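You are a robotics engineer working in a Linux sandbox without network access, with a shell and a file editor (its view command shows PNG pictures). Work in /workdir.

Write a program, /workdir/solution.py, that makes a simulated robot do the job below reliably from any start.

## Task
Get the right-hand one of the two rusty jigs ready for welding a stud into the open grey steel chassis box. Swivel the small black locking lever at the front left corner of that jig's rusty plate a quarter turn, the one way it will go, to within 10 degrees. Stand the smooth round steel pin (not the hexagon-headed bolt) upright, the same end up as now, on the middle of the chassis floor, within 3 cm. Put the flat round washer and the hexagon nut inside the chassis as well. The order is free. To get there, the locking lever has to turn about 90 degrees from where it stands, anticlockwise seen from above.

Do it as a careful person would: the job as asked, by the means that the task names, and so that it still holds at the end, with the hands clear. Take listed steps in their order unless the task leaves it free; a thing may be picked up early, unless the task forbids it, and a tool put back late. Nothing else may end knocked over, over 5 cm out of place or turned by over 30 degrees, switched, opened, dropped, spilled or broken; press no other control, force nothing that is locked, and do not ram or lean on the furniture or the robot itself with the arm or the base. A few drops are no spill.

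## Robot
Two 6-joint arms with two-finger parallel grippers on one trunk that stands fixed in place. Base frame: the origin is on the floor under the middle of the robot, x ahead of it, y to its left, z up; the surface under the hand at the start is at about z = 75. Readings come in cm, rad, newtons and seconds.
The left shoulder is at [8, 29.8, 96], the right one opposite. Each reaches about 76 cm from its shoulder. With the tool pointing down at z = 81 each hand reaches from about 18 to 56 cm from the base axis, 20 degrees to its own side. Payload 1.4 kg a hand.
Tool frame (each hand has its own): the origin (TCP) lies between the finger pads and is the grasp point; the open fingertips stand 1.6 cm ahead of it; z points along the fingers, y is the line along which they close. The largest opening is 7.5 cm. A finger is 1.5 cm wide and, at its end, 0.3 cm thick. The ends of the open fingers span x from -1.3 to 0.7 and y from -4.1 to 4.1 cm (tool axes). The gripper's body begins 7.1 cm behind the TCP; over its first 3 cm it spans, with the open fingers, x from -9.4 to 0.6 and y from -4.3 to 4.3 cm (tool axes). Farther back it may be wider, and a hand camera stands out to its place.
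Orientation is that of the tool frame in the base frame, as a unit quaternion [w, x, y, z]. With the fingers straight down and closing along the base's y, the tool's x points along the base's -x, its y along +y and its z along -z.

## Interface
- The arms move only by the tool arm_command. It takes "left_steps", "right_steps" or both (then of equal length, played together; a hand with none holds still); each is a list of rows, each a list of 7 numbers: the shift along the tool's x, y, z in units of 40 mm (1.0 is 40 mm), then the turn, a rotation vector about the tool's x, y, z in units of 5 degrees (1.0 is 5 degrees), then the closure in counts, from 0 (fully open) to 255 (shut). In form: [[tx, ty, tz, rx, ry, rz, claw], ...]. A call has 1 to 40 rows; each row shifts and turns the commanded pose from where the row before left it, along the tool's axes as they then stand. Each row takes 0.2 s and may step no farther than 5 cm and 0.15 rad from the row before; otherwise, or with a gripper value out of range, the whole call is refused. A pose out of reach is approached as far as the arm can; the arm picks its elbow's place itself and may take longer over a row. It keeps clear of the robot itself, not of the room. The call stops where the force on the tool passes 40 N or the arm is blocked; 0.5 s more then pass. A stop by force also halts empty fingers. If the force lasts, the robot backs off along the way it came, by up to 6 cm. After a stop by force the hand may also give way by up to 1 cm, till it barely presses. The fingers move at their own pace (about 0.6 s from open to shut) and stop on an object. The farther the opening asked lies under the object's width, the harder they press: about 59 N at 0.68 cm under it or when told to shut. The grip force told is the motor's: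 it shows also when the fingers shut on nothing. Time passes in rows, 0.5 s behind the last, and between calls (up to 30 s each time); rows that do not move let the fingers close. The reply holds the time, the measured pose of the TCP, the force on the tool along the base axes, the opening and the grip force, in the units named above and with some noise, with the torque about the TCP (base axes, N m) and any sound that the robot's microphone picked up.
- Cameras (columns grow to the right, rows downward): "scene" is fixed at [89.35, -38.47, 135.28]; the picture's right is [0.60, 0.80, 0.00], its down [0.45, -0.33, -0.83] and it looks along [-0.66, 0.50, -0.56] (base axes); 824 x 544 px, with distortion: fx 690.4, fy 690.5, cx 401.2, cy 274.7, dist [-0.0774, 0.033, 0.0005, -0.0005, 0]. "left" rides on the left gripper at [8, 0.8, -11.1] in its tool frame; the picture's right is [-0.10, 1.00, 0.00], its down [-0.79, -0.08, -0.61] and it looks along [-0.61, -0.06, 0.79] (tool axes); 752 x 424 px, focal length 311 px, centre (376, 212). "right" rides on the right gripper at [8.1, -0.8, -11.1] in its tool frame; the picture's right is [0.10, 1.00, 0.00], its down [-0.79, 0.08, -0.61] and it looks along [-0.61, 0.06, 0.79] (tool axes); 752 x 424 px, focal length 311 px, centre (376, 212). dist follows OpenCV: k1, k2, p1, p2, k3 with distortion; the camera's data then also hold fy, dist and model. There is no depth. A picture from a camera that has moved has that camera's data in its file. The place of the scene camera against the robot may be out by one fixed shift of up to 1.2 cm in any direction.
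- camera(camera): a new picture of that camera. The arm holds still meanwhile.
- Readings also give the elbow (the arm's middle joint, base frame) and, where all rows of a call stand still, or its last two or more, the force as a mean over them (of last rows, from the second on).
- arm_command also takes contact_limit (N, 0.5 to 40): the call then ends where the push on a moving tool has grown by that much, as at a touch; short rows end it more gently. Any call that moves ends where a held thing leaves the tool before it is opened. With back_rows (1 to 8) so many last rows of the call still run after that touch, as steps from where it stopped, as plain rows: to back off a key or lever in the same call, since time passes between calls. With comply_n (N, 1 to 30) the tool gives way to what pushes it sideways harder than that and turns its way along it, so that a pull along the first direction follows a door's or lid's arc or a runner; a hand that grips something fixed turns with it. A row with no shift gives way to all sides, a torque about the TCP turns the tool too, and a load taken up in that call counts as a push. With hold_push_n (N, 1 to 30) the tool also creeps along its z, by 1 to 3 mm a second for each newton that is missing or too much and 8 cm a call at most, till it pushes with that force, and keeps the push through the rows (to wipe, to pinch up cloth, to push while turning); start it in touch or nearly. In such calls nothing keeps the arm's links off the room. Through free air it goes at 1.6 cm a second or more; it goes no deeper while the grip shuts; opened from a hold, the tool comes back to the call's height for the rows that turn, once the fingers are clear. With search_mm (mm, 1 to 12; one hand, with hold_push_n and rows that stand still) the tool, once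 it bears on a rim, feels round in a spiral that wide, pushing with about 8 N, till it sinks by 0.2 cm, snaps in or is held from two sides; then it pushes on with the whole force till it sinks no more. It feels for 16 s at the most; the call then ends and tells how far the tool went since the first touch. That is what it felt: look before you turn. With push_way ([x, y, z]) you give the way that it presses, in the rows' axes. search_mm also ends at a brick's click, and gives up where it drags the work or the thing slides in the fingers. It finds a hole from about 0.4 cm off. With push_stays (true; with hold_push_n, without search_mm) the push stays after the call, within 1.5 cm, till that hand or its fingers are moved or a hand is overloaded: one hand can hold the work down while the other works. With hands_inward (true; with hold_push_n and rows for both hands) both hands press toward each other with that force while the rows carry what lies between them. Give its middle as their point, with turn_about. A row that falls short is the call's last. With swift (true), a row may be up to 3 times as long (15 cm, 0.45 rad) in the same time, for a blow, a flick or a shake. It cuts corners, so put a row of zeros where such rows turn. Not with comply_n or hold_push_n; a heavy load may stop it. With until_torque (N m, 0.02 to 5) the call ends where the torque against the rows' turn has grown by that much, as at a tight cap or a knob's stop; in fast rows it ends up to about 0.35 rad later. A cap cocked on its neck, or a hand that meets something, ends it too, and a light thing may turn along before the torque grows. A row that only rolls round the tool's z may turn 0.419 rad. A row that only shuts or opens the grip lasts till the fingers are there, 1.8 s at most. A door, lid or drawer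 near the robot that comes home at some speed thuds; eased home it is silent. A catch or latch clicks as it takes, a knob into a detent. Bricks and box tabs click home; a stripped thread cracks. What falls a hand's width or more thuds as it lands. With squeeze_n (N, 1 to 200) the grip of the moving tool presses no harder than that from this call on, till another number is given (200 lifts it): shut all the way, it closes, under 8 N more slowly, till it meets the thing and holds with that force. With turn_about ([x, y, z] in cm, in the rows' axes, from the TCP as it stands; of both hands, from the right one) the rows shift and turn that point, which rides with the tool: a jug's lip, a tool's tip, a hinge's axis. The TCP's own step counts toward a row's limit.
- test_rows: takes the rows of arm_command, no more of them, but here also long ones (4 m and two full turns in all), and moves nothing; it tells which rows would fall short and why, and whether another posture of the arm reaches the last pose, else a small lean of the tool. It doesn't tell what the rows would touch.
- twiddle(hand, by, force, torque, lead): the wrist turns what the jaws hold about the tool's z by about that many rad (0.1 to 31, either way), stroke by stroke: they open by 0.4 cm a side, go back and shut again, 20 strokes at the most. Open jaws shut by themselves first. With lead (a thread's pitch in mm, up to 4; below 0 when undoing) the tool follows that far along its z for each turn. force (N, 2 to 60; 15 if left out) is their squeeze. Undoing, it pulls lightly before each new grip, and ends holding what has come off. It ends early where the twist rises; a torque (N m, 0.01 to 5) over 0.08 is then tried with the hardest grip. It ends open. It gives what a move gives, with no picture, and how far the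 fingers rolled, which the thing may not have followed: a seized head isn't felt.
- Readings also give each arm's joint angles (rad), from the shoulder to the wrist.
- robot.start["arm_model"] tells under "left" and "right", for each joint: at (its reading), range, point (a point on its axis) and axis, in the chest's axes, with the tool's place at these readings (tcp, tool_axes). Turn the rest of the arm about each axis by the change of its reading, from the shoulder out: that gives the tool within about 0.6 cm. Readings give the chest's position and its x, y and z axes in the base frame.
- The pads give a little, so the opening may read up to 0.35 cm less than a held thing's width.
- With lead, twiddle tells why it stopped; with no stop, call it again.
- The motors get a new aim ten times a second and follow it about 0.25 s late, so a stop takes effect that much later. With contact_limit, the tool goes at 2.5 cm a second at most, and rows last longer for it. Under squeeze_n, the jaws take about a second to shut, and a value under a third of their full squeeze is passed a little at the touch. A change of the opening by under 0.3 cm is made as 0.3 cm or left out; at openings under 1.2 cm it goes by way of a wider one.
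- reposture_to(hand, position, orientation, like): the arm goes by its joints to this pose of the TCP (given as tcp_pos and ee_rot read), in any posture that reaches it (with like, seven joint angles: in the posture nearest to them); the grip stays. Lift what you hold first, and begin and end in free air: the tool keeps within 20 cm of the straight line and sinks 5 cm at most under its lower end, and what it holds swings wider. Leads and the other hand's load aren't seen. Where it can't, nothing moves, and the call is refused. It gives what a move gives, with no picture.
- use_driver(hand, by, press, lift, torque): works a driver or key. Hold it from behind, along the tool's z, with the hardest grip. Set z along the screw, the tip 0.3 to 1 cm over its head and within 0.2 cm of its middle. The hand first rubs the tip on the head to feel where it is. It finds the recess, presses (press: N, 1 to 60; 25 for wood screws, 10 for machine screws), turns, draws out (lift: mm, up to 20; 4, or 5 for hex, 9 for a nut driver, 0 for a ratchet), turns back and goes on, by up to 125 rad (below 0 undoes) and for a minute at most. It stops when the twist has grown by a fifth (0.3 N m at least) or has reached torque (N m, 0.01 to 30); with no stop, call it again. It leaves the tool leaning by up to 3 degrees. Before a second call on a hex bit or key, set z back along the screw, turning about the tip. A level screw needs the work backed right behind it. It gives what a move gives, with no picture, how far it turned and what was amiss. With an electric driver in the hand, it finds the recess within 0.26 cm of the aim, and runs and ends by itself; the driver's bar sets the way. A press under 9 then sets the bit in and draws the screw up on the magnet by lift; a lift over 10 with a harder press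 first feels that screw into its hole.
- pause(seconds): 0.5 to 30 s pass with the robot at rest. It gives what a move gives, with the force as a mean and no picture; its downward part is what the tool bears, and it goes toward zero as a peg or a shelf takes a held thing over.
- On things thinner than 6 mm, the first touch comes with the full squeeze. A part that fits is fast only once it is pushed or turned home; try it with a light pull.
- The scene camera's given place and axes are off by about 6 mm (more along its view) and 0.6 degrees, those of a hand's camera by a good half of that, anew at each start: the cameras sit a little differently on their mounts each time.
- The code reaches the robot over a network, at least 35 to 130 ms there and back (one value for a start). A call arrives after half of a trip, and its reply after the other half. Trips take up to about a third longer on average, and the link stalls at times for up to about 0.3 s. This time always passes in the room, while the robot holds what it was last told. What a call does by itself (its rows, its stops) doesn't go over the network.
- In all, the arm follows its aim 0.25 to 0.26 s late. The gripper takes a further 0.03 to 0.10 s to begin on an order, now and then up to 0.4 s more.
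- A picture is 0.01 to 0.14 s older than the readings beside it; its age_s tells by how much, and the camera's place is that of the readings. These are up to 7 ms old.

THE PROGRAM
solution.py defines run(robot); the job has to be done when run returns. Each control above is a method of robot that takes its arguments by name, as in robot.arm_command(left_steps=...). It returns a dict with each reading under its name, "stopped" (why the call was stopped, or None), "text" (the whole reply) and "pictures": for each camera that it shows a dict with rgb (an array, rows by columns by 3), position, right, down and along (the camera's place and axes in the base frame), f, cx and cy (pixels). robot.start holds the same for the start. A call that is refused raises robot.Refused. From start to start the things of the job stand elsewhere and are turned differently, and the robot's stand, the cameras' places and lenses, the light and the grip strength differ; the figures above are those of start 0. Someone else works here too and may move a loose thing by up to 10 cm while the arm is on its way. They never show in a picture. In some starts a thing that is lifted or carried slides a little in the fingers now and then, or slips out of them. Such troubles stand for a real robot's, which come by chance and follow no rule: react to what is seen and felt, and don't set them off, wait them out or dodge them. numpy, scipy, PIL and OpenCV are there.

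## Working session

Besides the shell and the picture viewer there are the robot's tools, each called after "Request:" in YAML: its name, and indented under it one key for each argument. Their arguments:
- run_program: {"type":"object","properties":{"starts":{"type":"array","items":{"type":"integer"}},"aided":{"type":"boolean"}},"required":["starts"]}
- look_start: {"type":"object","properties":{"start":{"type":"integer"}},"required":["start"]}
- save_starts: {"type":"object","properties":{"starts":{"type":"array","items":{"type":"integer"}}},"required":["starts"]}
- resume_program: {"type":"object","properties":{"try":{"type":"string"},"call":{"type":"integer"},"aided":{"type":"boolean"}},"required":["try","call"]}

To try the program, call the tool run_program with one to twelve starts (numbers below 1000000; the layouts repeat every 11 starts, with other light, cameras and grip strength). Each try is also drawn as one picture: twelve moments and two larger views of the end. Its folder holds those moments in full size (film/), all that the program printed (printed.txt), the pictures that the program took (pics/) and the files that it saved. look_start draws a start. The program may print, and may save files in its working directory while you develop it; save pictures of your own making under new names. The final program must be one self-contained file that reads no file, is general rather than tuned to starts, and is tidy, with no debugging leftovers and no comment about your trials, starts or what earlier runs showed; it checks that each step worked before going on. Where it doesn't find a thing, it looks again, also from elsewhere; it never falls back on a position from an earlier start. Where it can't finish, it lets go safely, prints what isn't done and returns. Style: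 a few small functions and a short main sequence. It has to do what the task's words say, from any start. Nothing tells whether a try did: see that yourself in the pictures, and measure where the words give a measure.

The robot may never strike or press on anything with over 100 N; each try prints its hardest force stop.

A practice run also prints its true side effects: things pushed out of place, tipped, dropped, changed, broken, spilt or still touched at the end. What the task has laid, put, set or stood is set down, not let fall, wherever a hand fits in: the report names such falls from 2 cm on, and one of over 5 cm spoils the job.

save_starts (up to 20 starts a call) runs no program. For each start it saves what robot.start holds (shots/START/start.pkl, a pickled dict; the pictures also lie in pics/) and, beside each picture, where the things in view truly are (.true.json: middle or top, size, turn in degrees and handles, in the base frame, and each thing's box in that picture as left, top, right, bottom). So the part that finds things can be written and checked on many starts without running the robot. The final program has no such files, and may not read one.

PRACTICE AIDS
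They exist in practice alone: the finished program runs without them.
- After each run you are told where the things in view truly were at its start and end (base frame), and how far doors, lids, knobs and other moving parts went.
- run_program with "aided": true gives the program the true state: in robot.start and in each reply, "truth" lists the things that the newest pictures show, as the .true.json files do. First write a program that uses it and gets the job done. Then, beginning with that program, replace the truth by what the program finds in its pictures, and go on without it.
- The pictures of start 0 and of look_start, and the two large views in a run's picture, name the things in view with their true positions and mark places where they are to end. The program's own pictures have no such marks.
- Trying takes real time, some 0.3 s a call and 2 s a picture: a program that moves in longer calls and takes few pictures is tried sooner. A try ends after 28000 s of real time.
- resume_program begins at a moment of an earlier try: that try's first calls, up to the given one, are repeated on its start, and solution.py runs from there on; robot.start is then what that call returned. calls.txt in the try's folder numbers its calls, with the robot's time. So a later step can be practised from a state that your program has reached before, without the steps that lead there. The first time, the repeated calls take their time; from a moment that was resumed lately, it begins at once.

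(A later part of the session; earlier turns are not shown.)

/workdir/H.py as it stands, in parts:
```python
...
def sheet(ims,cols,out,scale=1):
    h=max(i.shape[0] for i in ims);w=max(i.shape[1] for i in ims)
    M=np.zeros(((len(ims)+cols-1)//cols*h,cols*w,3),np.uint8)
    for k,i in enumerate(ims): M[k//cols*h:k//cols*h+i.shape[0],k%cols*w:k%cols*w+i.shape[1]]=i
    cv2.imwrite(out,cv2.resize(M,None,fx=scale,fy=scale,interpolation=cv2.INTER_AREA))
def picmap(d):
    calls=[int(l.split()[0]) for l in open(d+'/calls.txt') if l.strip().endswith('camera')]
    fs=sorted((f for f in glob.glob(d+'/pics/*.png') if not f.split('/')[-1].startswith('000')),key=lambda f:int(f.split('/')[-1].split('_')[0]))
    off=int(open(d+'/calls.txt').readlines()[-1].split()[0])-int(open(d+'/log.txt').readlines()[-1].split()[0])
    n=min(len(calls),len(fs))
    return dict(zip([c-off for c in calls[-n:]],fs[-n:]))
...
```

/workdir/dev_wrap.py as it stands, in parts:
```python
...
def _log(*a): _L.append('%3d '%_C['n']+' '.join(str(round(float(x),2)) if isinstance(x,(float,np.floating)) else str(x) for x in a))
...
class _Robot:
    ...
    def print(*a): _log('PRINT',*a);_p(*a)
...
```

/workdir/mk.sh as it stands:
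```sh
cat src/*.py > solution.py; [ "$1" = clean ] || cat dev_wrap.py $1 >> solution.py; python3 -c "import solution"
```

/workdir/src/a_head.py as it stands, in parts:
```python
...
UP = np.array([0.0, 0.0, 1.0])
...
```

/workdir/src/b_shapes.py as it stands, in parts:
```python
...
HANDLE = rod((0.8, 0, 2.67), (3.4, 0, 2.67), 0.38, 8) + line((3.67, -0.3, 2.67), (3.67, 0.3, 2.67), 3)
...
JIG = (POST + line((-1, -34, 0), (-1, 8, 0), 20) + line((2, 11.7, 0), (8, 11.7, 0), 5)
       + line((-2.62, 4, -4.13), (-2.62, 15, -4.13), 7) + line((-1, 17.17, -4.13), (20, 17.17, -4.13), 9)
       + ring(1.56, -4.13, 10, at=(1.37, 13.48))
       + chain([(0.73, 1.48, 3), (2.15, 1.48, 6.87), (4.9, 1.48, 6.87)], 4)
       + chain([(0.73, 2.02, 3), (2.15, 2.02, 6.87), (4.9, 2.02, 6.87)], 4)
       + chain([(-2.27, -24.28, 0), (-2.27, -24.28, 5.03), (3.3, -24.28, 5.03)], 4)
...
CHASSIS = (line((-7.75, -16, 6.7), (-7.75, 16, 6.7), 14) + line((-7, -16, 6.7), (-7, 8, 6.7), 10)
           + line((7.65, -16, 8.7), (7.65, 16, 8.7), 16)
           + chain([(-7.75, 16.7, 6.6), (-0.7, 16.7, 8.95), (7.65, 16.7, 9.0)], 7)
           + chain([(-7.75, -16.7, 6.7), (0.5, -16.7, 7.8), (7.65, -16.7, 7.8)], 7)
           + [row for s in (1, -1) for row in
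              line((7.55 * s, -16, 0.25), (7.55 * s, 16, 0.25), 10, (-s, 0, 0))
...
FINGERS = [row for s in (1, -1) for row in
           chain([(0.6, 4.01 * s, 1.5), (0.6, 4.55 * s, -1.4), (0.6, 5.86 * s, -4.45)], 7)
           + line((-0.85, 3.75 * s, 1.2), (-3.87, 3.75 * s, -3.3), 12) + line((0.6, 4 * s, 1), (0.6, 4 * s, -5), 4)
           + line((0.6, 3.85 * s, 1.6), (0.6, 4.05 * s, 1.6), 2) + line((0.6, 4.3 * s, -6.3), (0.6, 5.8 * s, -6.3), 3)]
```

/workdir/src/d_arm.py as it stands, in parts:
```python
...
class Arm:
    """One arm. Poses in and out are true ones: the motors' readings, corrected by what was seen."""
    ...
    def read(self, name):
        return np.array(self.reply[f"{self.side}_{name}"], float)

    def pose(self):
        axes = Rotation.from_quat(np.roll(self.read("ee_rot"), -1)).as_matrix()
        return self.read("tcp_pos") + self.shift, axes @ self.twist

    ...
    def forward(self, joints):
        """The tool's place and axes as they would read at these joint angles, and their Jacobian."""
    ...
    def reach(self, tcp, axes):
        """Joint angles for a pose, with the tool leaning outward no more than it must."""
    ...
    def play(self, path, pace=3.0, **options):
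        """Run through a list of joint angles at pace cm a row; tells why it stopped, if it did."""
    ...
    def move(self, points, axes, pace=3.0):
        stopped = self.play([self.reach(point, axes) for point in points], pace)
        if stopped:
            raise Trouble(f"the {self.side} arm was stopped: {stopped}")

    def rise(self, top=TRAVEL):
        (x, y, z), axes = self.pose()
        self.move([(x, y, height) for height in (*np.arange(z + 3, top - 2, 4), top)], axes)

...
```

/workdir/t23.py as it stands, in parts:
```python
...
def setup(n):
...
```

```bash
cd /workdir; cat > lg.sh <<'E'
grep -vE "find (JIG|CHASSIS|HANDLE|FINGERS)| align " $1/log.txt | awk '/PLAN/{p=1} /grip 7.5/{p=0} p||/TRUTH|PRINT|TEXT/{print} /PRINT/{p=0}' | grep -vE "${2:-steer}" | cut -c1-220
E
sh lg.sh runs/024_start107
```

```text
  1 TRUTH stop pin {'centre': [31.8, 19.4, 76.3], 'size': [1.9, 1.6, 5.8], 'yaw': -120.0, 'tilt': 76, 'foot_top_z': [74.4, 78.2]}
  1 TRUTH nut {'centre': [25.7, 23.9, 75.4], 'size': [1.9, 1.6, 0.8], 'yaw': 82.0, 'tilt': 0, 'foot_top_z': [75.0, 75.8]}
  1 TRUTH washer {'centre': [37.8, 33.7, 75.1], 'size': [2.4, 2.4, 0.3], 'yaw': 135.0, 'tilt': 0, 'foot_top_z': [75.0, 75.3]}
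  1 TRUTH locking lever {'centre': [34.8, 13.1, 82.6], 'now': 0.0}
  1 TRUTH steel chassis {'centre': [49.5, -1.5, 84.6], 'size': [33.5, 15.5, 9.2], 'yaw': -90.0, 'tilt': 0, 'foot_top_z': [80.0, 89.2]}
  1 TRUTH bolt {'centre': [28.0, -2.9, 75.9], 'size': [5.8, 2.0, 1.7], 'yaw': -90.0, 'tilt': 0, 'foot_top_z': [75.0, 76.7]}
 43 PLAN left fallen pin a-2.4 b0.0 at [-2.77  7.12 -5.   -0.34] yaw-5 turn15 tilt10 lean0.0 room0.3 cost 3.4 -> left fallen pin a-2.4 b0.0 at [-7.   21.   -5.   -1.57] yaw-90 turn0 tilt10 lean0.0 room1.2
 45 look left tcp [29.16 20.48 94.17] shift [-0.25  0.17 -0.04] twist [ 1.09  0.99 -0.34]
 46 grip 2.45 -> 2.42 0.0 [29.16 20.52 94.12]
 48 look left tcp [29.54 20.47 85.41] shift [-0.03  0.23 -0.22] twist [ 1.19  0.89 -0.26]
 48 find fallen pin [32.1  19.56 75.   -0.33] 0.98 
 50 look left tcp [29.33 20.55 79.69] shift [-0.09  0.3  -0.1 ] twist [ 1.18  0.81 -0.28]
 50 find fallen pin [32.03 19.62 75.   -0.35] 0.93 
 57 sink True
 58 look left tcp [29.45 20.47 76.59] shift [-0.09  0.3  -0.1 ] twist [ 1.05  1.04 -0.28]
 58 find fallen pin [31.46 20.03 74.91 -0.22] 0.48 
 59 grip 0.0 -> 1.12 21.3 [29.48 20.35 76.59]
 60 grip 0.0 -> 1.08 49.7 [29.49 20.36 76.59]
 62 STOPPED stopped in row 7 (left hand): the held thing left the tool; the commanded pose is now the measured one
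 62 PRINT the left arm was stopped: stopped in row 7 (left hand): the held thing left the tool; the commanded pose is now the measured one
 70 TRUTH stop pin {'centre': [28.1, 20.8, 75.7], 'size': [1.9, 1.6, 5.8], 'yaw': -109.0, 'tilt': 87, 'foot_top_z': [74.4, 77.1]}
103 PLAN left fallen pin a0.0 b0.0 at [-6.43  8.33 -5.   -0.26] yaw15 turn30 tilt0 lean0.0 room0.7 cost 2.2 -> left fallen pin a0.0 b0.0 at [-7.   21.   -5.   -1.57] yaw-90 turn0 tilt0 lean0.0 room2.2
105 look left tcp [28.51 20.67 94.22] shift [ 0.15  0.19 -0.25] twist [ 0.99  1.2  -0.27]
106 grip 2.45 -> 2.48 0.2 [28.51 20.68 94.19]
108 look left tcp [28.1  20.67 85.76] shift [-0.01  0.21 -0.06] twist [ 0.83  1.45 -0.44]
108 find fallen pin [28.25 20.93 75.   -0.24] 0.94 
110 look left tcp [28.18 20.96 79.71] shift [0.09 0.16 0.05] twist [ 0.73  1.06 -0.4 ]
110 find fallen pin [28.38 20.98 75.   -0.25] 0.98 
114 sink True
115 look left tcp [28.1  20.95 77.35] shift [0.09 0.16 0.05] twist [ 0.77  1.21 -0.36]
115 find fallen pin [28.19 20.85 75.75 -0.21] 0.73 
116 grip 0.0 -> 1.12 21.2 [27.9  20.98 76.87]
117 grip 0.0 -> 1.08 50.2 [27.91 21.   76.86]
118 STOPPED stopped in row 13 (left hand): the held thing left the tool; the commanded pose is now the measured one
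118 TEXT heard: thud, thud, thud
118 PRINT the left arm was stopped: stopped in row 13 (left hand): the held thing left the tool; the commanded pose is now the measured one
126 TRUTH stop pin {'centre': [-10.0, 46.5, 0.7], 'size': [1.9, 1.6, 5.8], 'yaw': 25.0, 'tilt': 87, 'foot_top_z': [-0.2, 1.7]}
126 TRUTH nut {'centre': [25.2, 24.4, 75.4], 'size': [1.9, 1.6, 0.8], 'yaw': 76.0, 'tilt': 0, 'foot_top_z': [75.0, 75.8]}
159 PLAN left fallen pin a0.0 b0.0 at [ -6.75 -14.97  -5.     1.58] yaw-89 turn180 tilt20 lean0.0 room2.0 cost 1.4 -> left fallen pin a0.0 b0.0 at [-7.   21.   -5.   -1.57] yaw90 turn180 tilt20 lean0.0 room2.3
161 look left tcp [28.21 -2.45 93.77] shift [-0.    0.01 -0.82] twist [ 0.94  0.88 -0.28]
162 grip 2.45 -> 2.48 0.0 [28.22 -2.45 93.66]
164 look left tcp [28.18 -2.37 86.04] shift [ 0.02 -0.09 -0.68] twist [ 1.13  0.84 -0.11]
164 find fallen pin [28.03 -2.99 75.    1.58] 0.74 
166 look left tcp [28.   -2.21 79.74] shift [ 0.02 -0.09 -0.68] twist [ 1.16  0.71 -0.14]
166 find fallen pin [27.96 -3.66 75.    1.58] 0.68 
177 sink True
178 look left tcp [28.05 -2.21 76.37] shift [ 0.02 -0.09 -0.68] twist [ 1.16  0.78 -0.24]
178 find fallen pin [27.84 -3.82 74.66  1.57] 0.37 
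179 grip 0.0 -> 0.84 34.8 [27.96 -2.44 76.36]
180 grip 0.0 -> 0.84 35.5 [27.96 -2.44 76.36]
181 STOPPED stopped in row 6 (left hand): the held thing left the tool; the commanded pose is now the measured one
181 PRINT the left arm was stopped: stopped in row 6 (left hand): the held thing left the tool; the commanded pose is now the measured one
189 TRUTH bolt {'centre': [25.8, -2.9, 75.6], 'size': [5.8, 2.0, 1.7], 'yaw': -56.0, 'tilt': 119, 'foot_top_z': [74.1, 77.2]}
222 PLAN left fallen pin a0.0 b0.0 at [ -9.2  -15.16  -5.     2.08] yaw-61 turn180 tilt10 lean0.0 room1.3 cost 1.3 -> left fallen pin a0.0 b0.0 at [-7.   21.   -5.   -1.57] yaw90 turn180 tilt10 lean0.0 room2.5
224 look left tcp [25.43 -2.55 93.41] shift [ 0.03  0.27 -0.74] twist [ 0.67  1.12 -0.22]
225 grip 2.45 -> 2.48 0.1 [25.46 -2.54 93.27]
227 look left tcp [25.59 -2.87 86.22] shift [ 0.16  0.13 -0.58] twist [ 0.92  1.32 -0.19]
227 find fallen pin [25.44 -3.05 75.    2.1 ] 0.8 
229 look left tcp [25.1  -2.77 79.65] shift [ 0.16  0.13 -0.58] twist [ 0.85  1.48 -0.33]
229 find fallen pin [25.49 -3.35 75.    2.17] 0.69 
239 sink True
240 look left tcp [25.36 -2.8  76.48] shift [ 0.16  0.13 -0.58] twist [ 0.82  1.37 -0.18]
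240 find fallen pin [26.04 -3.71 74.8   2.09] 0.26 
241 grip 0.0 -> 0.88 34.6 [25.2  -2.94 76.48]
242 grip 0.0 -> 0.88 33.7 [25.2  -2.94 76.48]
243 STOPPED stopped in row 5 (left hand): the held thing left the tool; the commanded pose is now the measured one
243 PRINT the left arm was stopped: stopped in row 5 (left hand): the held thing left the tool; the commanded pose is now the measured one
251 TRUTH bolt {'centre': [27.2, -1.9, 75.6], 'size': [5.8, 2.0, 1.7], 'yaw': -84.0, 'tilt': 120, 'foot_top_z': [73.9, 77.2]}
284 PLAN left fallen pin a0.0 b0.0 at [ -7.5  -14.06  -5.     1.72] yaw-81 turn180 tilt10 lean0.0 room1.7 cost 1.8 -> left fallen pin a0.0 b0.0 at [-7.   21.   -5.   -1.57] yaw90 turn180 tilt10 lean0.0 room2.5
286 look left tcp [27.27 -1.32 93.62] shift [ 0.08  0.27 -0.76] twist [ 1.08  0.94 -0.3 ]
287 grip 2.45 -> 2.48 0.1 [27.25 -1.31 93.52]
289 look left tcp [27.32 -1.48 86.22] shift [ 0.07  0.17 -0.63] twist [ 1.01  0.92 -0.16]
289 find fallen pin [27.41 -1.45 75.    1.8 ] 0.72 
291 look left tcp [27.27 -1.2  79.6 ] shift [ 0.07  0.17 -0.63] twist [ 1.18  0.96 -0.06]
291 find fallen pin [27.43 -2.21 75.    1.6 ] 0.61 
300 sink True
301 look left tcp [27.42 -1.39 76.42] shift [ 0.07  0.17 -0.63] twist [ 1.16  0.91 -0.13]
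301 find fallen pin [27.32 -2.6  74.74  1.67] 0.34 
302 grip 0.0 -> 0.88 31.4 [27.23 -1.43 76.43]
303 grip 0.0 -> 0.88 30.7 [27.23 -1.43 76.43]
316 sink True
318 grip 1.95 -> 1.96 0.0 [27.61 33.16 76.01]
320 grip 2.56 -> 2.55 0.0 [27.45 33.2  99.81]
327 TRUTH bolt {'centre': [28.1, 33.7, 75.6], 'size': [5.8, 2.0, 1.7], 'yaw': 87.0, 'tilt': 120, 'foot_top_z': [73.9, 77.2]}
360 PLAN left fallen pin a-2.4 b0.0 at [-6.76 21.42 -5.    1.63] yaw94 turn0 tilt0 lean0.0 room2.0 cost 1.0 -> left fallen pin a-2.4 b0.0 at [-7.   21.   -5.   -1.57] yaw-90 turn0 tilt0 lean0.0 room1.3
362 look left tcp [28.2  31.28 94.3 ] shift [ 0.09  0.36 -0.13] twist [ 0.56  1.74 -0.19]
363 grip 2.45 -> 2.42 0.0 [28.21 31.3  94.25]
365 look left tcp [28.28 31.24 85.7 ] shift [ 0.09  0.36 -0.13] twist [ 0.45  2.02 -0.47]
365 find fallen pin [27.95 33.94 75.    1.6 ] 0.45 
367 look left tcp [28.16 31.18 79.5 ] shift [ 0.09  0.36 -0.13] twist [ 0.55  1.95 -0.5 ]
367 find fallen pin [27.91 35.5  75.    1.58] 0.43 
374 sink True
375 TRUTH bolt {'centre': [28.1, 33.7, 75.6], 'size': [5.8, 2.0, 1.7], 'yaw': 88.0, 'tilt': 120, 'foot_top_z': [73.9, 77.2]}
375 look left tcp [28.25 31.3  76.33] shift [ 0.09  0.36 -0.13] twist [ 0.32  1.96 -0.41]
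375 find fallen pin [28.   35.19 74.73  1.6 ] -0.12 
376 grip 0.0 -> 1.85 24.8 [28.38 31.31 76.31]
377 grip 0.0 -> 1.85 49.8 [28.38 31.29 76.31]
377 PRINT the fingers missed the fallen pin
```

```bash
cd /workdir; grep -n "" runs/024_start107/calls.txt | sed -n '100,110p;158,164p'; cat > x6.py <<'E'

def _mk(robot,side):
    a=Arm.__new__(Arm);a.robot,a.side,a.reply=robot,side,robot.start
    a.model = {key: np.array(value, float) for key, value in robot.start["arm_model"][side].items()}
    a.chest = np.array(robot.start["chest position"]);a.base = a.chest + a.model["point"][0]
    a.aim,a.gap=a.read("joint angles"),0;a.shift,a.twist=np.zeros(3),np.eye(3);return a
def _run(robot):
    a=_mk(robot,'left');p,ax=a.pose()
    robot.camera(camera='left')
    for z in (1,2,3,3,3,5,7):
        s=a.play([a.reach(p+UP*z,ax)],1.0);_log('z',z,a.pose()[0],a.read('opening'),a.read('finger_force'),a.reply['time'])
        robot.camera(camera='left')
        if s: break
        if z==3: robot.pause(seconds=5)
E
sh mk.sh x6.py
```

```text
100:100 250.9 s arm_command
101:101 251.9 s arm_command
102:102 252.1 s camera
103:103 254.3 s arm_command
104:104 255.5 s arm_command
105:105 257.4 s arm_command
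106:106 259.6 s arm_command
107:107 261.1 s arm_command
108:108 264.1 s arm_command
109:109 266.5 s arm_command
110:110 267.7 s arm_command
158:158 395.9 s arm_command
159:159 396.0 s camera
160:160 398.1 s arm_command
161:161 399.3 s arm_command
162:162 403.2 s arm_command
163:163 404.6 s arm_command
164:164 406.5 s arm_command
```

Request:
resume_program:
  try: "024_start107"
  call: 161
  aided: true

```text
start 107: the program ran to its end; ended at 414 s after 18 calls; force stops 0; side effects: stop pin on the floor; stop pin was dropped, not set down; picture: runs/025_start107/film.png
truly, at the start (base frame, cm): locking lever middle [34.8, 13.1, 82.6], turned to 0.0 degrees (shut 0.0, open 90.0); stop pin middle [29.5, 19.5, 77.9], turned 22.0 degrees; steel chassis middle [49.5, -1.5, 84.6], turned -90.0 degrees; washer middle [37.8, 33.7, 75.1], turned 135.0 degrees; nut middle [25.7, 23.9, 75.4], turned 82.0 degrees; right swing clamp arm middle [47.6, -22.4, 90.5], turned to 0.0 degrees (shut 0.0, open 90.0); right swing clamp rod middle [51.6, -22.4, 87.3], slid to 0.0 (shut 0.0, open 1.2); air tube offcut middle [44.2, -38.8, 75.3], turned -90.0 degrees; start box lead middle [26.5, -31.0, 74.4]; steel strip middle [55.4, -36.7, 75.1], turned -72.0 degrees; red start button middle [51.1, -49.2, 82.8], slid to -0.0 (shut 0.0, open 0.4); start button box middle [50.4, -48.5, 78.9], turned -48.0 degrees; left swing clamp arm middle [48.5, 20.0, 91.7], turned to 0.0 degrees (shut 0.0, open 90.0); left swing clamp rod middle [46.2, 20.0, 87.5], slid to 0.0 (shut 0.0, open 3.0); bolt middle [28.0, -2.9, 75.9], turned -90.0 degrees; hammer middle [47.8, -72.0, 76.5], turned -105.0 degrees
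truly, at the end (base frame, cm): locking lever middle [34.8, 13.1, 82.6], turned to 0.0 degrees (shut 0.0, open 90.0); steel chassis middle [49.5, -1.5, 84.6], turned -90.0 degrees; washer middle [37.8, 33.7, 75.1], turned 135.0 degrees; nut middle [25.7, 23.9, 75.4], turned 82.0 degrees; left swing clamp rod middle [46.2, 20.0, 87.5], slid to 0.0 (shut 0.0, open 3.0); left swing clamp arm middle [48.5, 20.0, 91.7], turned to 0.0 degrees (shut 0.0, open 90.0); rear jig near clamp rod middle [52.9, 52.1, 88.3], slid to 0.0 (shut 0.0, open 2.5); start box lead middle [26.5, -31.0, 74.4]; foot switch middle [33.6, 54.6, 79.3], turned -90.0 degrees; rear jig near clamp arm middle [52.9, 54.4, 92.7], turned to 0.0 degrees (shut 0.0, open 90.0); pedal lead middle [25.6, 38.9, 66.1]; right swing clamp arm middle [47.6, -22.4, 90.5], turned to 0.0 degrees (shut 0.0, open 90.0); right swing clamp rod middle [51.6, -22.4, 87.3], slid to 0.0 (shut 0.0, open 1.2); air tube offcut middle [44.2, -38.8, 75.3], turned -90.0 degrees; earth lead middle [25.9, 4.1, 67.6]; bolt middle [28.0, -2.9, 75.9], turned -90.0 degrees
truly, parts that move: locking lever turns from 0 (shut) to 90 (open) degrees: 0 at the start, 0 to 0 on the way, 0 at the end; right swing clamp arm turns from 0 (shut) to 90 (open) degrees: 0 at the start, 0 to 0 on the way, 0 at the end; right swing clamp rod slides from 0 (shut) to 12 (open) mm: 0 at the start, 0 to 0 on the way, 0 at the end; red start button slides from 0 (shut) to 4 (open) mm: -0 at the start, -0 to -0 on the way, -0 at the end; left swing clamp arm turns from 0 (shut) to 90 (open) degrees: 0 at the start, 0 to 0 on the way, 0 at the end; left swing clamp rod slides from 0 (shut) to 30 (open) mm: 0 at the start, 0 to 0 on the way, 0 at the end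; rear jig near clamp rod slides from 0 (shut) to 25 (open) mm: 0 at the start, 0 to 0 on the way, 0 at the end; rear jig near clamp arm turns from 0 (shut) to 90 (open) degrees: 0 at the start, 0 to 0 on the way, 0 at the end
```

```bash
cd /workdir; grep -vE "TRUTH (nut|washer|lock|steel|bolt)" runs/025_start107/log.txt; python3 - <<'E'
from H import *
M=picmap('runs/025_start107');ims=[cv2.resize(cv2.imread(f)[90:230,280:470],None,fx=2.5,fy=2.5,interpolation=cv2.INTER_CUBIC) for f in M.values()]
sheet(ims,3,'v/m.png')
E
```

```text
  1 TRUTH stop pin {'centre': [7.3, -15.2, 2.9], 'size': [1.9, 1.6, 5.8], 'yaw': 56.0, 'tilt': 0, 'foot_top_z': [0.0, 5.8]}
  2 z 1 [41.37 29.16 82.75] 0.0 38.9 388.7
  4 z 2 [41.38 29.17 83.68] 0.0 38.7 390.1
  6 z 3 [41.5  29.13 84.67] 0.0 38.2 391.4
  9 z 3 [41.53 29.14 84.72] 0.0 38.3 398.3
 12 z 3 [41.57 29.14 84.75] 0.0 37.8 405.1
 15 z 5 [41.46 29.12 86.6 ] 0.0 38.4 412.5
 17 z 7 [41.55 29.13 88.65] 0.0 38.0 414.2
 18 real 26.56
```

View /workdir/v/m.png

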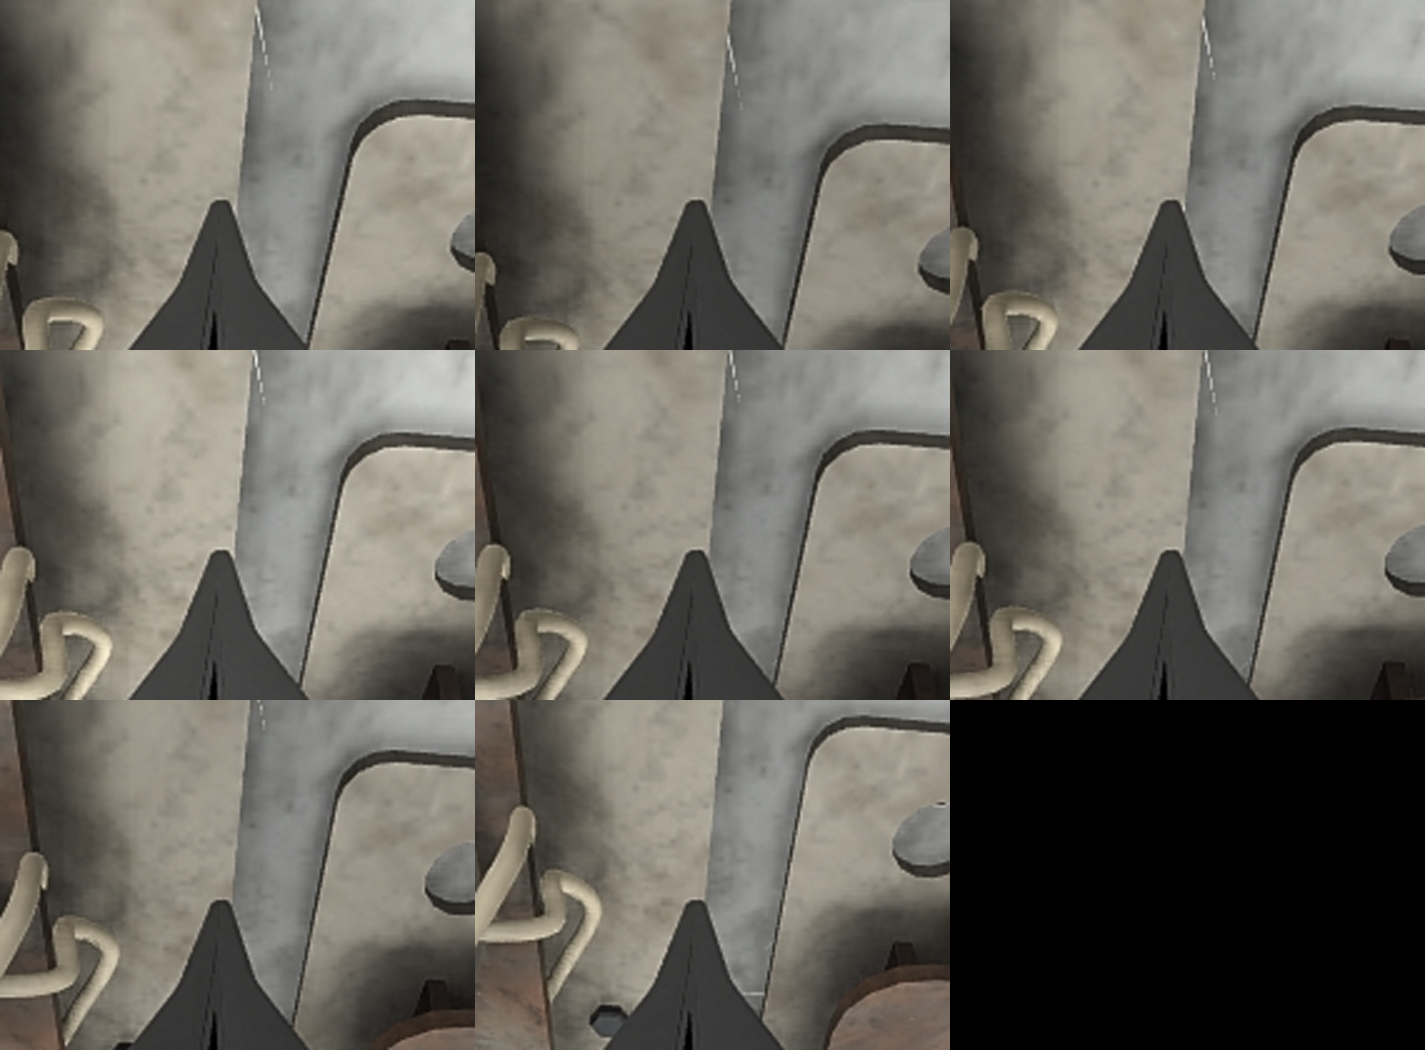

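```bash
cd /workdir; python3 - <<'E'
s=open('x6.py').read()
s=s[:s.index('def _run')]+'''def _run(robot):
    a=_mk(robot,'left');p,ax=a.pose()
    robot.camera(camera='left')
    for w in ((-1,0,.5),(-3,0,.8),(-3,0,2),(-3,0,3),(-3,0,3),(-3,0,3),(-3,0,5),(-3,0,7)):
        s=a.play([a.reach(p+w,ax)],1.0);_log('w',w,a.pose()[0],a.read('opening'),a.read('finger_force'),a.reply['time'])
        robot.camera(camera='left')
        if s: break
        if w[2]==3: robot.pause(seconds=5)
'''
open('x6.py','w').write(s)
E
sh mk.sh x6.py; cat > zm.py <<'E'
from H import *
M=picmap(sys.argv[1]);ims=[]
for n,f in M.items():
    if len(sys.argv)>2 and str(n) not in sys.argv[2:]: continue
    im=cv2.resize(cv2.imread(f)[90:250,280:470],None,fx=2,fy=2,interpolation=cv2.INTER_CUBIC);cv2.putText(im,str(n),(4,14),0,.5,(0,255,255));ims.append(im)
sheet(ims,min(4,len(ims)),'v/m.png')
E
```

```text
(no output)
```

Request:
resume_program:
  try: "024_start107"
  call: 104
  aided: true

```text
start 107: the program ran to its end; ended at 259 s after 5 calls; force stops 0; side effects: stop pin tipped; stop pin is still touched; picture: runs/026_start107/film.png
truly, at the start (base frame, cm): locking lever middle [34.8, 13.1, 82.6], turned to 0.0 degrees (shut 0.0, open 90.0); stop pin middle [29.5, 19.5, 77.9], turned 22.0 degrees; steel chassis middle [49.5, -1.5, 84.6], turned -90.0 degrees; washer middle [37.8, 33.7, 75.1], turned 135.0 degrees; nut middle [25.7, 23.9, 75.4], turned 82.0 degrees; right swing clamp arm middle [47.6, -22.4, 90.5], turned to 0.0 degrees (shut 0.0, open 90.0); right swing clamp rod middle [51.6, -22.4, 87.3], slid to 0.0 (shut 0.0, open 1.2); air tube offcut middle [44.2, -38.8, 75.3], turned -90.0 degrees; start box lead middle [26.5, -31.0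, 74.4]; steel strip middle [55.4, -36.7, 75.1], turned -72.0 degrees; red start button middle [51.1, -49.2, 82.8], slid to -0.0 (shut 0.0, open 0.4); start button box middle [50.4, -48.5, 78.9], turned -48.0 degrees; left swing clamp arm middle [48.5, 20.0, 91.7], turned to 0.0 degrees (shut 0.0, open 90.0); left swing clamp rod middle [46.2, 20.0, 87.5], slid to 0.0 (shut 0.0, open 3.0); bolt middle [28.0, -2.9, 75.9], turned -90.0 degrees; hammer middle [47.8, -72.0, 76.5], turned -105.0 degrees
truly, at the end (base frame, cm): locking lever middle [34.8, 13.1, 82.6], turned to 0.0 degrees (shut 0.0, open 90.0); stop pin middle [30.3, 20.1, 76.3], turned -140.0 degrees; steel chassis middle [49.5, -1.5, 84.6], turned -90.0 degrees; washer middle [37.8, 33.7, 75.1], turned 135.0 degrees; nut middle [25.7, 23.9, 75.4], turned 82.0 degrees; earth lead middle [25.9, 4.1, 67.6]; left swing clamp rod middle [46.2, 20.0, 87.5], slid to 0.0 (shut 0.0, open 3.0); pedal lead middle [25.6, 38.9, 66.1]; bolt middle [28.0, -2.9, 75.9], turned -90.0 degrees; left swing clamp arm middle [48.5, 20.0, 91.7], turned to 0.0 degrees (shut 0.0, open 90.0); start box lead middle [26.5, -31.0, 74.4]; right swing clamp arm middle [47.6, -22.4, 90.5], turned to 0.0 degrees (shut 0.0, open 90.0); foot switch middle [33.6, 54.6, 79.3], turned -90.0 degrees; right swing clamp rod middle [51.6, -22.4, 87.3], slid to 0.0 (shut 0.0, open 1.2); air tube offcut middle [44.2, -38.8, 75.3], turned -90.0 degrees; steel strip middle [55.4, -36.7, 75.1], turned -72.0 degrees
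truly, parts that move: locking lever turns from 0 (shut) to 90 (open) degrees: 0 at the start, 0 to 0 on the way, 0 at the end; right swing clamp arm turns from 0 (shut) to 90 (open) degrees: 0 at the start, 0 to 0 on the way, 0 at the end; right swing clamp rod slides from 0 (shut) to 12 (open) mm: 0 at the start, 0 to 0 on the way, 0 at the end; red start button slides from 0 (shut) to 4 (open) mm: -0 at the start, -0 to -0 on the way, -0 at the end; left swing clamp arm turns from 0 (shut) to 90 (open) degrees: 0 at the start, 0 to 0 on the way, 0 at the end; left swing clamp rod slides from 0 (shut) to 30 (open) mm: 0 at the start, 0 to 0 on the way, 0 at the end; rear jig near clamp rod slides from 0 (shut) to 25 (open) mm: 0 at the start, 0 to 0 on the way, 0 at the end; rear jig near clamp arm turns from 0 (shut) to 90 (open) degrees: 0 at the start, 0 to 0 on the way, 0 at the end
```

```bash
cd /workdir; grep -vE "TRUTH (nut|washer|lock|steel|bolt)" runs/026_start107/log.txt; python3 zm.py runs/026_start107
```

```text
  1 TRUTH stop pin {'centre': [32.1, 20.0, 76.3], 'size': [1.9, 1.6, 5.8], 'yaw': -140.0, 'tilt': 77, 'foot_top_z': [74.6, 78.0]}
  2 w (-1, 0, 0.5) [29.11 20.01 76.73] 1.08 50.7 257.1
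  3 TRUTH stop pin {'centre': [31.7, 20.1, 76.4], 'size': [1.9, 1.6, 5.8], 'yaw': -142.0, 'tilt': 76, 'foot_top_z': [74.6, 78.1]}
  4 TEXT left hand out of reach, approached as far as the arm can: row 3 (row 3: the arm would meet the robot's body; short by 0.5 cm and 0.0 rad)
  4 w (-3, 0, 0.8) [27.83 20.09 76.75] 1.08 50.2 258.5
  5 TRUTH stop pin {'centre': [30.3, 20.1, 76.3], 'size': [1.9, 1.6, 5.8], 'yaw': -140.0, 'tilt': 77, 'foot_top_z': [74.6, 78.1]}
  5 real 6.2
```

View /workdir/v/m.png

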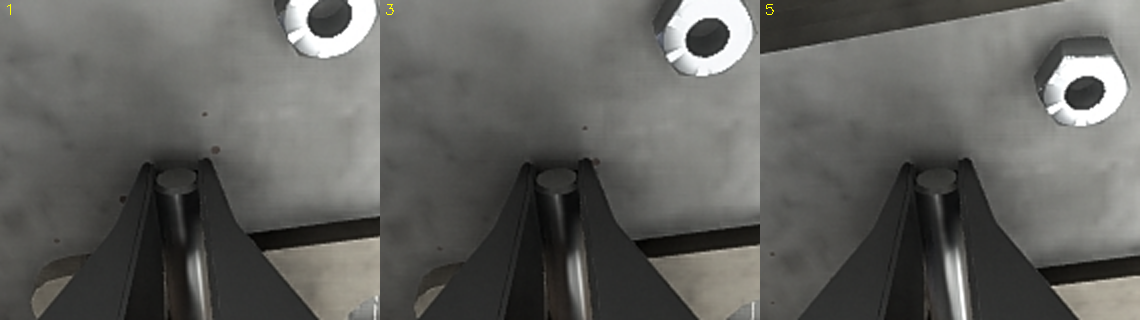

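```bash
cd /workdir; sed -i 's/(-3,0,/(-1.8,0,/g; s/(-1.8,0,7))/(-1.8,0,7),(-1.8,0,10),(-1.8,0,14),(-1.8,0,18))/' x6.py; sh mk.sh x6.py
```

```text
(no output)
```

Request:
resume_program:
  try: "024_start107"
  call: 104
  aided: true

```text
start 107: the program ran to its end; ended at 292 s after 26 calls; force stops 0; side effects: stop pin tipped; stop pin is still touched; picture: runs/027_start107/film.png
truly, at the start (base frame, cm): locking lever middle [34.8, 13.1, 82.6], turned to 0.0 degrees (shut 0.0, open 90.0); stop pin middle [29.5, 19.5, 77.9], turned 22.0 degrees; steel chassis middle [49.5, -1.5, 84.6], turned -90.0 degrees; washer middle [37.8, 33.7, 75.1], turned 135.0 degrees; nut middle [25.7, 23.9, 75.4], turned 82.0 degrees; right swing clamp arm middle [47.6, -22.4, 90.5], turned to 0.0 degrees (shut 0.0, open 90.0); right swing clamp rod middle [51.6, -22.4, 87.3], slid to 0.0 (shut 0.0, open 1.2); air tube offcut middle [44.2, -38.8, 75.3], turned -90.0 degrees; start box lead middle [26.5, -31.0, 74.4]; steel strip middle [55.4, -36.7, 75.1], turned -72.0 degrees; red start button middle [51.1, -49.2, 82.8], slid to -0.0 (shut 0.0, open 0.4); start button box middle [50.4, -48.5, 78.9], turned -48.0 degrees; left swing clamp arm middle [48.5, 20.0, 91.7], turned to 0.0 degrees (shut 0.0, open 90.0); left swing clamp rod middle [46.2, 20.0, 87.5], slid to 0.0 (shut 0.0, open 3.0); bolt middle [28.0, -2.9, 75.9], turned -90.0 degrees; hammer middle [47.8, -72.0, 76.5], turned -105.0 degrees
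truly, at the end (base frame, cm): locking lever middle [34.8, 13.1, 82.6], turned to 0.0 degrees (shut 0.0, open 90.0); stop pin middle [29.8, 20.1, 93.1], turned -134.0 degrees; steel chassis middle [49.5, -1.5, 84.6], turned -90.0 degrees; washer middle [37.8, 33.7, 75.1], turned 135.0 degrees; nut middle [25.7, 23.9, 75.4], turned 82.0 degrees; left swing clamp rod middle [46.2, 20.0, 87.5], slid to 0.0 (shut 0.0, open 3.0); left swing clamp arm middle [48.5, 20.0, 91.7], turned to 0.0 degrees (shut 0.0, open 90.0); start box lead middle [26.5, -31.0, 74.4]; bolt middle [28.0, -2.9, 75.9], turned -90.0 degrees; right swing clamp arm middle [47.6, -22.4, 90.5], turned to 0.0 degrees (shut 0.0, open 90.0); earth lead middle [25.9, 4.1, 67.6]; pedal lead middle [25.6, 38.9, 66.1]; right swing clamp rod middle [51.6, -22.4, 87.3], slid to 0.0 (shut 0.0, open 1.2); air tube offcut middle [44.2, -38.8, 75.3], turned -90.0 degrees; foot switch middle [33.6, 54.6, 79.3], turned -90.0 degrees; rear jig near clamp rod middle [52.9, 52.1, 88.3], slid to 0.0 (shut 0.0, open 2.5)
truly, parts that move: locking lever turns from 0 (shut) to 90 (open) degrees: 0 at the start, 0 to 0 on the way, 0 at the end; right swing clamp arm turns from 0 (shut) to 90 (open) degrees: 0 at the start, 0 to 0 on the way, 0 at the end; right swing clamp rod slides from 0 (shut) to 12 (open) mm: 0 at the start, 0 to 0 on the way, 0 at the end; red start button slides from 0 (shut) to 4 (open) mm: -0 at the start, -0 to -0 on the way, -0 at the end; left swing clamp arm turns from 0 (shut) to 90 (open) degrees: 0 at the start, 0 to 0 on the way, 0 at the end; left swing clamp rod slides from 0 (shut) to 30 (open) mm: 0 at the start, 0 to 0 on the way, 0 at the end; rear jig near clamp rod slides from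 0 (shut) to 25 (open) mm: 0 at the start, 0 to 0 on the way, 0 at the end
```

```bash
cd /workdir; grep -vE "TRUTH (nut|washer|lock|steel|bolt)" runs/027_start107/log.txt; python3 zm.py runs/027_start107
```

```text
  1 TRUTH stop pin {'centre': [32.1, 20.0, 76.3], 'size': [1.9, 1.6, 5.8], 'yaw': -140.0, 'tilt': 77, 'foot_top_z': [74.6, 78.0]}
  2 w (-1, 0, 0.5) [29.13 20.   76.76] 1.08 49.9 257.1
  3 TRUTH stop pin {'centre': [31.7, 20.1, 76.4], 'size': [1.9, 1.6, 5.8], 'yaw': -142.0, 'tilt': 76, 'foot_top_z': [74.6, 78.1]}
  4 w (-1.8, 0, 0.8) [27.8  20.15 76.75] 1.08 50.3 258.5
  5 TRUTH stop pin {'centre': [30.3, 20.2, 76.3], 'size': [1.9, 1.6, 5.8], 'yaw': -139.0, 'tilt': 77, 'foot_top_z': [74.6, 78.0]}
  6 w (-1.8, 0, 2) [26.98 20.47 77.71] 1.08 50.0 260.0
  7 TRUTH stop pin {'centre': [29.4, 20.5, 77.2], 'size': [1.9, 1.6, 5.8], 'yaw': -135.0, 'tilt': 79, 'foot_top_z': [75.5, 78.9]}
  8 w (-1.8, 0, 3) [27.01 20.45 78.7 ] 1.08 50.2 261.6
  9 TRUTH stop pin {'centre': [29.5, 20.5, 78.2], 'size': [1.9, 1.6, 5.8], 'yaw': -135.0, 'tilt': 79, 'foot_top_z': [76.6, 79.9]}
 11 w (-1.8, 0, 3) [27.05 20.42 78.73] 1.08 49.7 268.3
 12 TRUTH stop pin {'centre': [29.5, 20.5, 78.3], 'size': [1.9, 1.6, 5.8], 'yaw': -135.0, 'tilt': 79, 'foot_top_z': [76.6, 79.9]}
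 14 w (-1.8, 0, 3) [27.07 20.42 78.77] 1.08 50.1 275.1
 15 TRUTH stop pin {'centre': [29.5, 20.4, 78.3], 'size': [1.9, 1.6, 5.8], 'yaw': -135.0, 'tilt': 79, 'foot_top_z': [76.6, 80.0]}
 17 w (-1.8, 0, 5) [27.04 20.44 80.72] 1.08 49.8 282.7
 18 TRUTH stop pin {'centre': [29.5, 20.4, 80.2], 'size': [1.9, 1.6, 5.8], 'yaw': -135.0, 'tilt': 79, 'foot_top_z': [78.6, 81.9]}
 19 w (-1.8, 0, 7) [27.08 20.36 82.67] 1.08 49.6 284.7
 20 TRUTH stop pin {'centre': [29.5, 20.4, 82.2], 'size': [1.9, 1.6, 5.8], 'yaw': -135.0, 'tilt': 79, 'foot_top_z': [80.5, 83.8]}
 21 w (-1.8, 0, 10) [27.13 20.38 85.66] 1.08 49.7 287.1
 22 TRUTH stop pin {'centre': [29.5, 20.3, 85.1], 'size': [1.9, 1.6, 5.8], 'yaw': -135.0, 'tilt': 79, 'foot_top_z': [83.5, 86.8]}
 23 w (-1.8, 0, 14) [27.21 20.27 89.64] 1.08 50.2 289.6
 24 TRUTH stop pin {'centre': [29.6, 20.2, 89.1], 'size': [1.9, 1.6, 5.8], 'yaw': -135.0, 'tilt': 79, 'foot_top_z': [87.4, 90.8]}
 25 w (-1.8, 0, 18) [27.43 20.2  93.6 ] 1.08 50.1 292.2
 26 TRUTH stop pin {'centre': [29.8, 20.1, 93.1], 'size': [1.9, 1.6, 5.8], 'yaw': -134.0, 'tilt': 79, 'foot_top_z': [91.4, 94.7]}
 26 real 62.96
```

View /workdir/v/m.png

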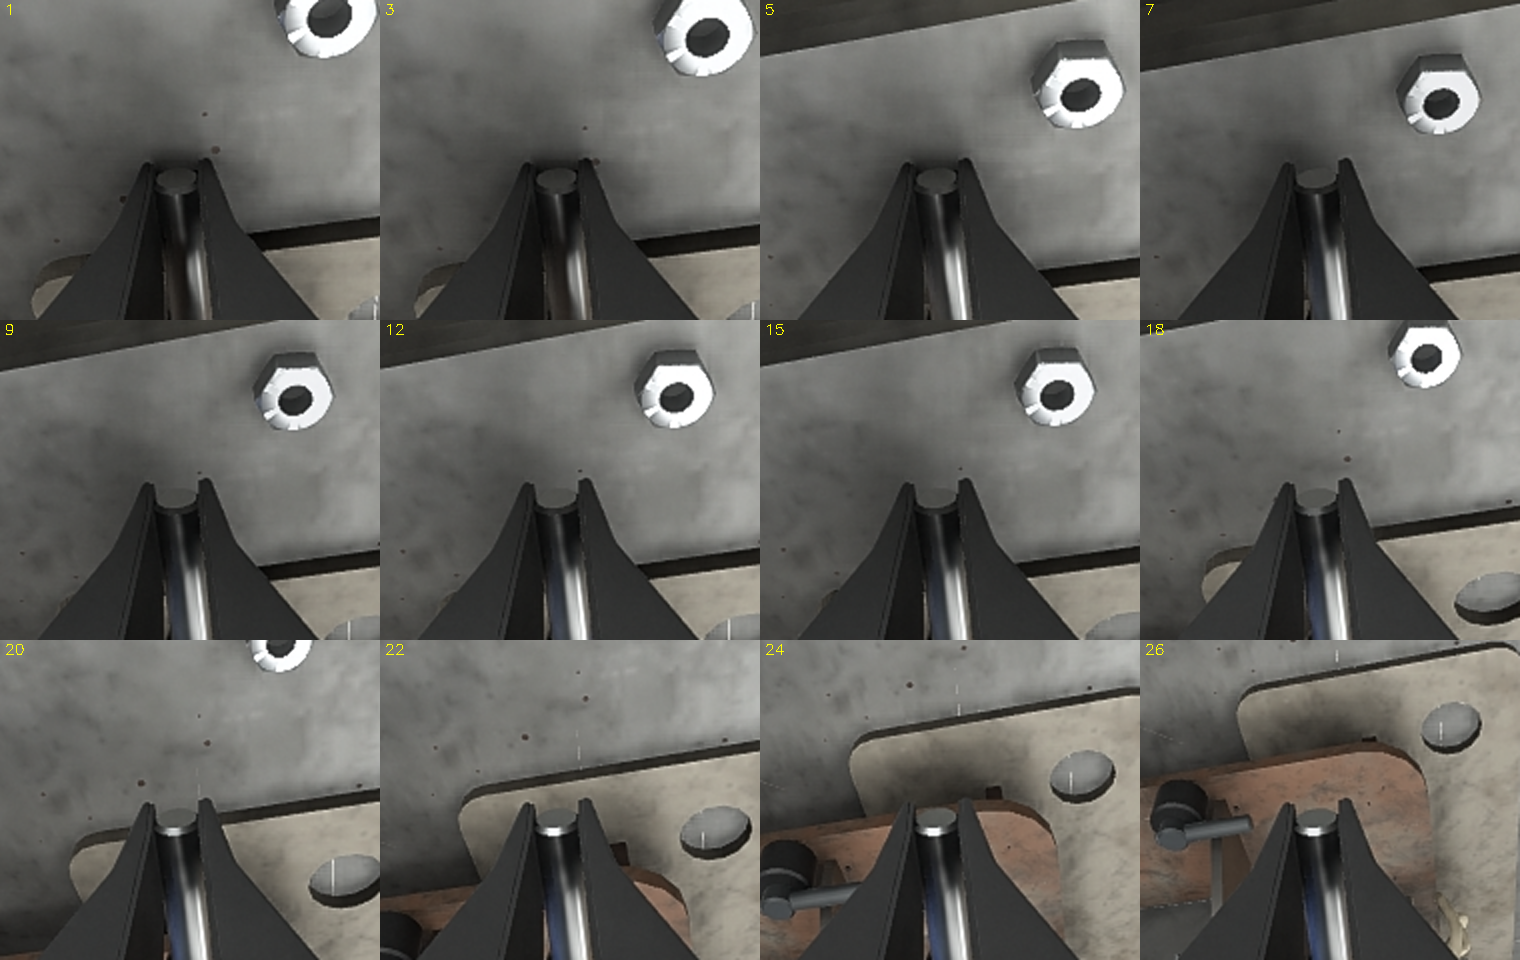

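```bash
cd /workdir; python3 - <<'E'
s=open('x6.py').read()
s=s[:s.index('def _run')]+'''def _run(robot):
    a=_mk(robot,'left');p,ax=a.pose()
    a.move([p+(-1.8,0,.8)],ax,1.0)
    for k in range(4):
        try:
            a.rise();robot.camera(camera='left');_log('up',a.pose()[0],a.read('opening'),a.read('finger_force'),a.reply['time'])
            a.move([p+(-1.8,0,z) for z in (15,9,3)],ax);robot.camera(camera='left');_log('down',a.pose()[0],a.read('opening'),a.read('finger_force'),a.reply['time'])
        except Trouble as t:
            print(t);robot.camera(camera='left');_log('lost',a.pose()[0],a.read('opening'));break
'''
open('x6.py','w').write(s)
E
sh mk.sh x6.py; grep -E "STOPPED|TRUTH stop" runs/015_start107/log.txt runs/015_start109/log.txt runs/018_start112/log.txt | cut -c1-200 | head -12; python3 - <<'E'
import pickle,numpy as np
np.set_printoptions(precision=2,suppress=True,linewidth=200)
V,J=pickle.load(open('runs/024_start107/finds.pkl','rb'))
from t23 import *
arms,b,T=setup(8)
for n,s,a0,q0,a1,q1,F in J:
    if n in (60,61,62,117,118,180,181,242,243,303,304): print(n,arms[0].forward(q0)[0],arms[0].forward(q1)[0],F)
E
```

```text
runs/015_start107/log.txt:  8 TRUTH stop pin {'centre': [29.5, 19.5, 77.9], 'size': [1.9, 1.6, 5.8], 'yaw': 22.0, 'tilt': 0, 'foot_top_z': [75.0, 80.8]}
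runs/015_start107/log.txt: 38 STOPPED stopped in row 8 (left hand): the held thing left the tool; the commanded pose is now the measured one
runs/015_start107/log.txt: 46 TRUTH stop pin {'centre': [31.8, 19.4, 76.3], 'size': [1.9, 1.6, 5.8], 'yaw': -120.0, 'tilt': 76, 'foot_top_z': [74.4, 78.2]}
runs/015_start109/log.txt:  8 TRUTH stop pin {'centre': [24.4, 3.7, 77.9], 'size': [1.9, 1.6, 5.8], 'yaw': 47.0, 'tilt': 0, 'foot_top_z': [75.0, 80.8]}
runs/015_start109/log.txt: 38 STOPPED stopped in row 8 (right hand): the held thing left the tool; the commanded pose is now the measured one
runs/015_start109/log.txt: 46 TRUTH stop pin {'centre': [27.0, 5.0, 75.7], 'size': [1.9, 1.6, 5.8], 'yaw': 121.0, 'tilt': 87, 'foot_top_z': [74.4, 77.1]}
runs/018_start112/log.txt:  8 TRUTH stop pin {'centre': [28.5, -8.9, 77.9], 'size': [1.9, 1.6, 5.8], 'yaw': -62.0, 'tilt': 0, 'foot_top_z': [75.0, 80.8]}
runs/018_start112/log.txt: 40 TRUTH stop pin {'centre': [42.1, -5.7, 96.4], 'size': [1.9, 1.6, 5.8], 'yaw': -147.0, 'tilt': 1, 'foot_top_z': [93.5, 99.3]}
runs/018_start112/log.txt: 41 STOPPED stopped in row 14 (right hand): the held thing left the tool; the commanded pose is now the measured one
runs/018_start112/log.txt: 49 TRUTH stop pin {'centre': [49.6, -1.1, 83.1], 'size': [1.9, 1.6, 5.8], 'yaw': -146.0, 'tilt': 0, 'foot_top_z': [80.2, 86.0]}
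runs/018_start112/log.txt: 79 TRUTH stop pin {'centre': [42.4, -5.8, 95.5], 'size': [1.9, 1.6, 5.8], 'yaw': -148.0, 'tilt': 0, 'foot_top_z': [92.6, 98.4]}
runs/018_start112/log.txt:100 TRUTH stop pin {'centre': [49.8, -1.2, 83.1], 'size': [1.9, 1.6, 5.8], 'yaw': -147.0, 'tilt': 0, 'foot_top_z': [80.2, 86.0]}
60 [29.54 20.04 76.69] [29.56 20.08 76.69] [ 1.3 -1.6  6.5]
61 [29.56 20.08 76.69] [28.27 20.44 77.05] [ 2.5 -0.4 -3. ]
62 [28.27 20.44 77.05] [27.87 20.71 84.88] [0.7 1.4 0.8]
117 [27.74 20.83 76.81] [27.77 20.87 76.81] [-0.1 -0.3  1.1]
118 [27.77 20.87 76.81] [27.79 20.86 92.71] [0.  0.2 0. ]
180 [27.93 -2.3  77.05] [27.93 -2.3  77.05] [-1.7  2.6  5.5]
181 [27.93 -2.3  77.05] [27.91 -2.12 83.53] [0.8 0.7 0.1]
242 [25.06 -3.04 77.05] [25.06 -3.04 77.05] [ 0.9 -0.9  5.2]
243 [25.06 -3.04 77.05] [24.87 -2.75 82.81] [1.  0.2 0.2]
303 [27.11 -1.55 76.99] [27.11 -1.55 76.99] [-0.6 -1.2  4.8]
304 [27.11 -1.55 76.99] [ 27.05  -1.53 100.47] [-2.8  3.7 -3.6]
```

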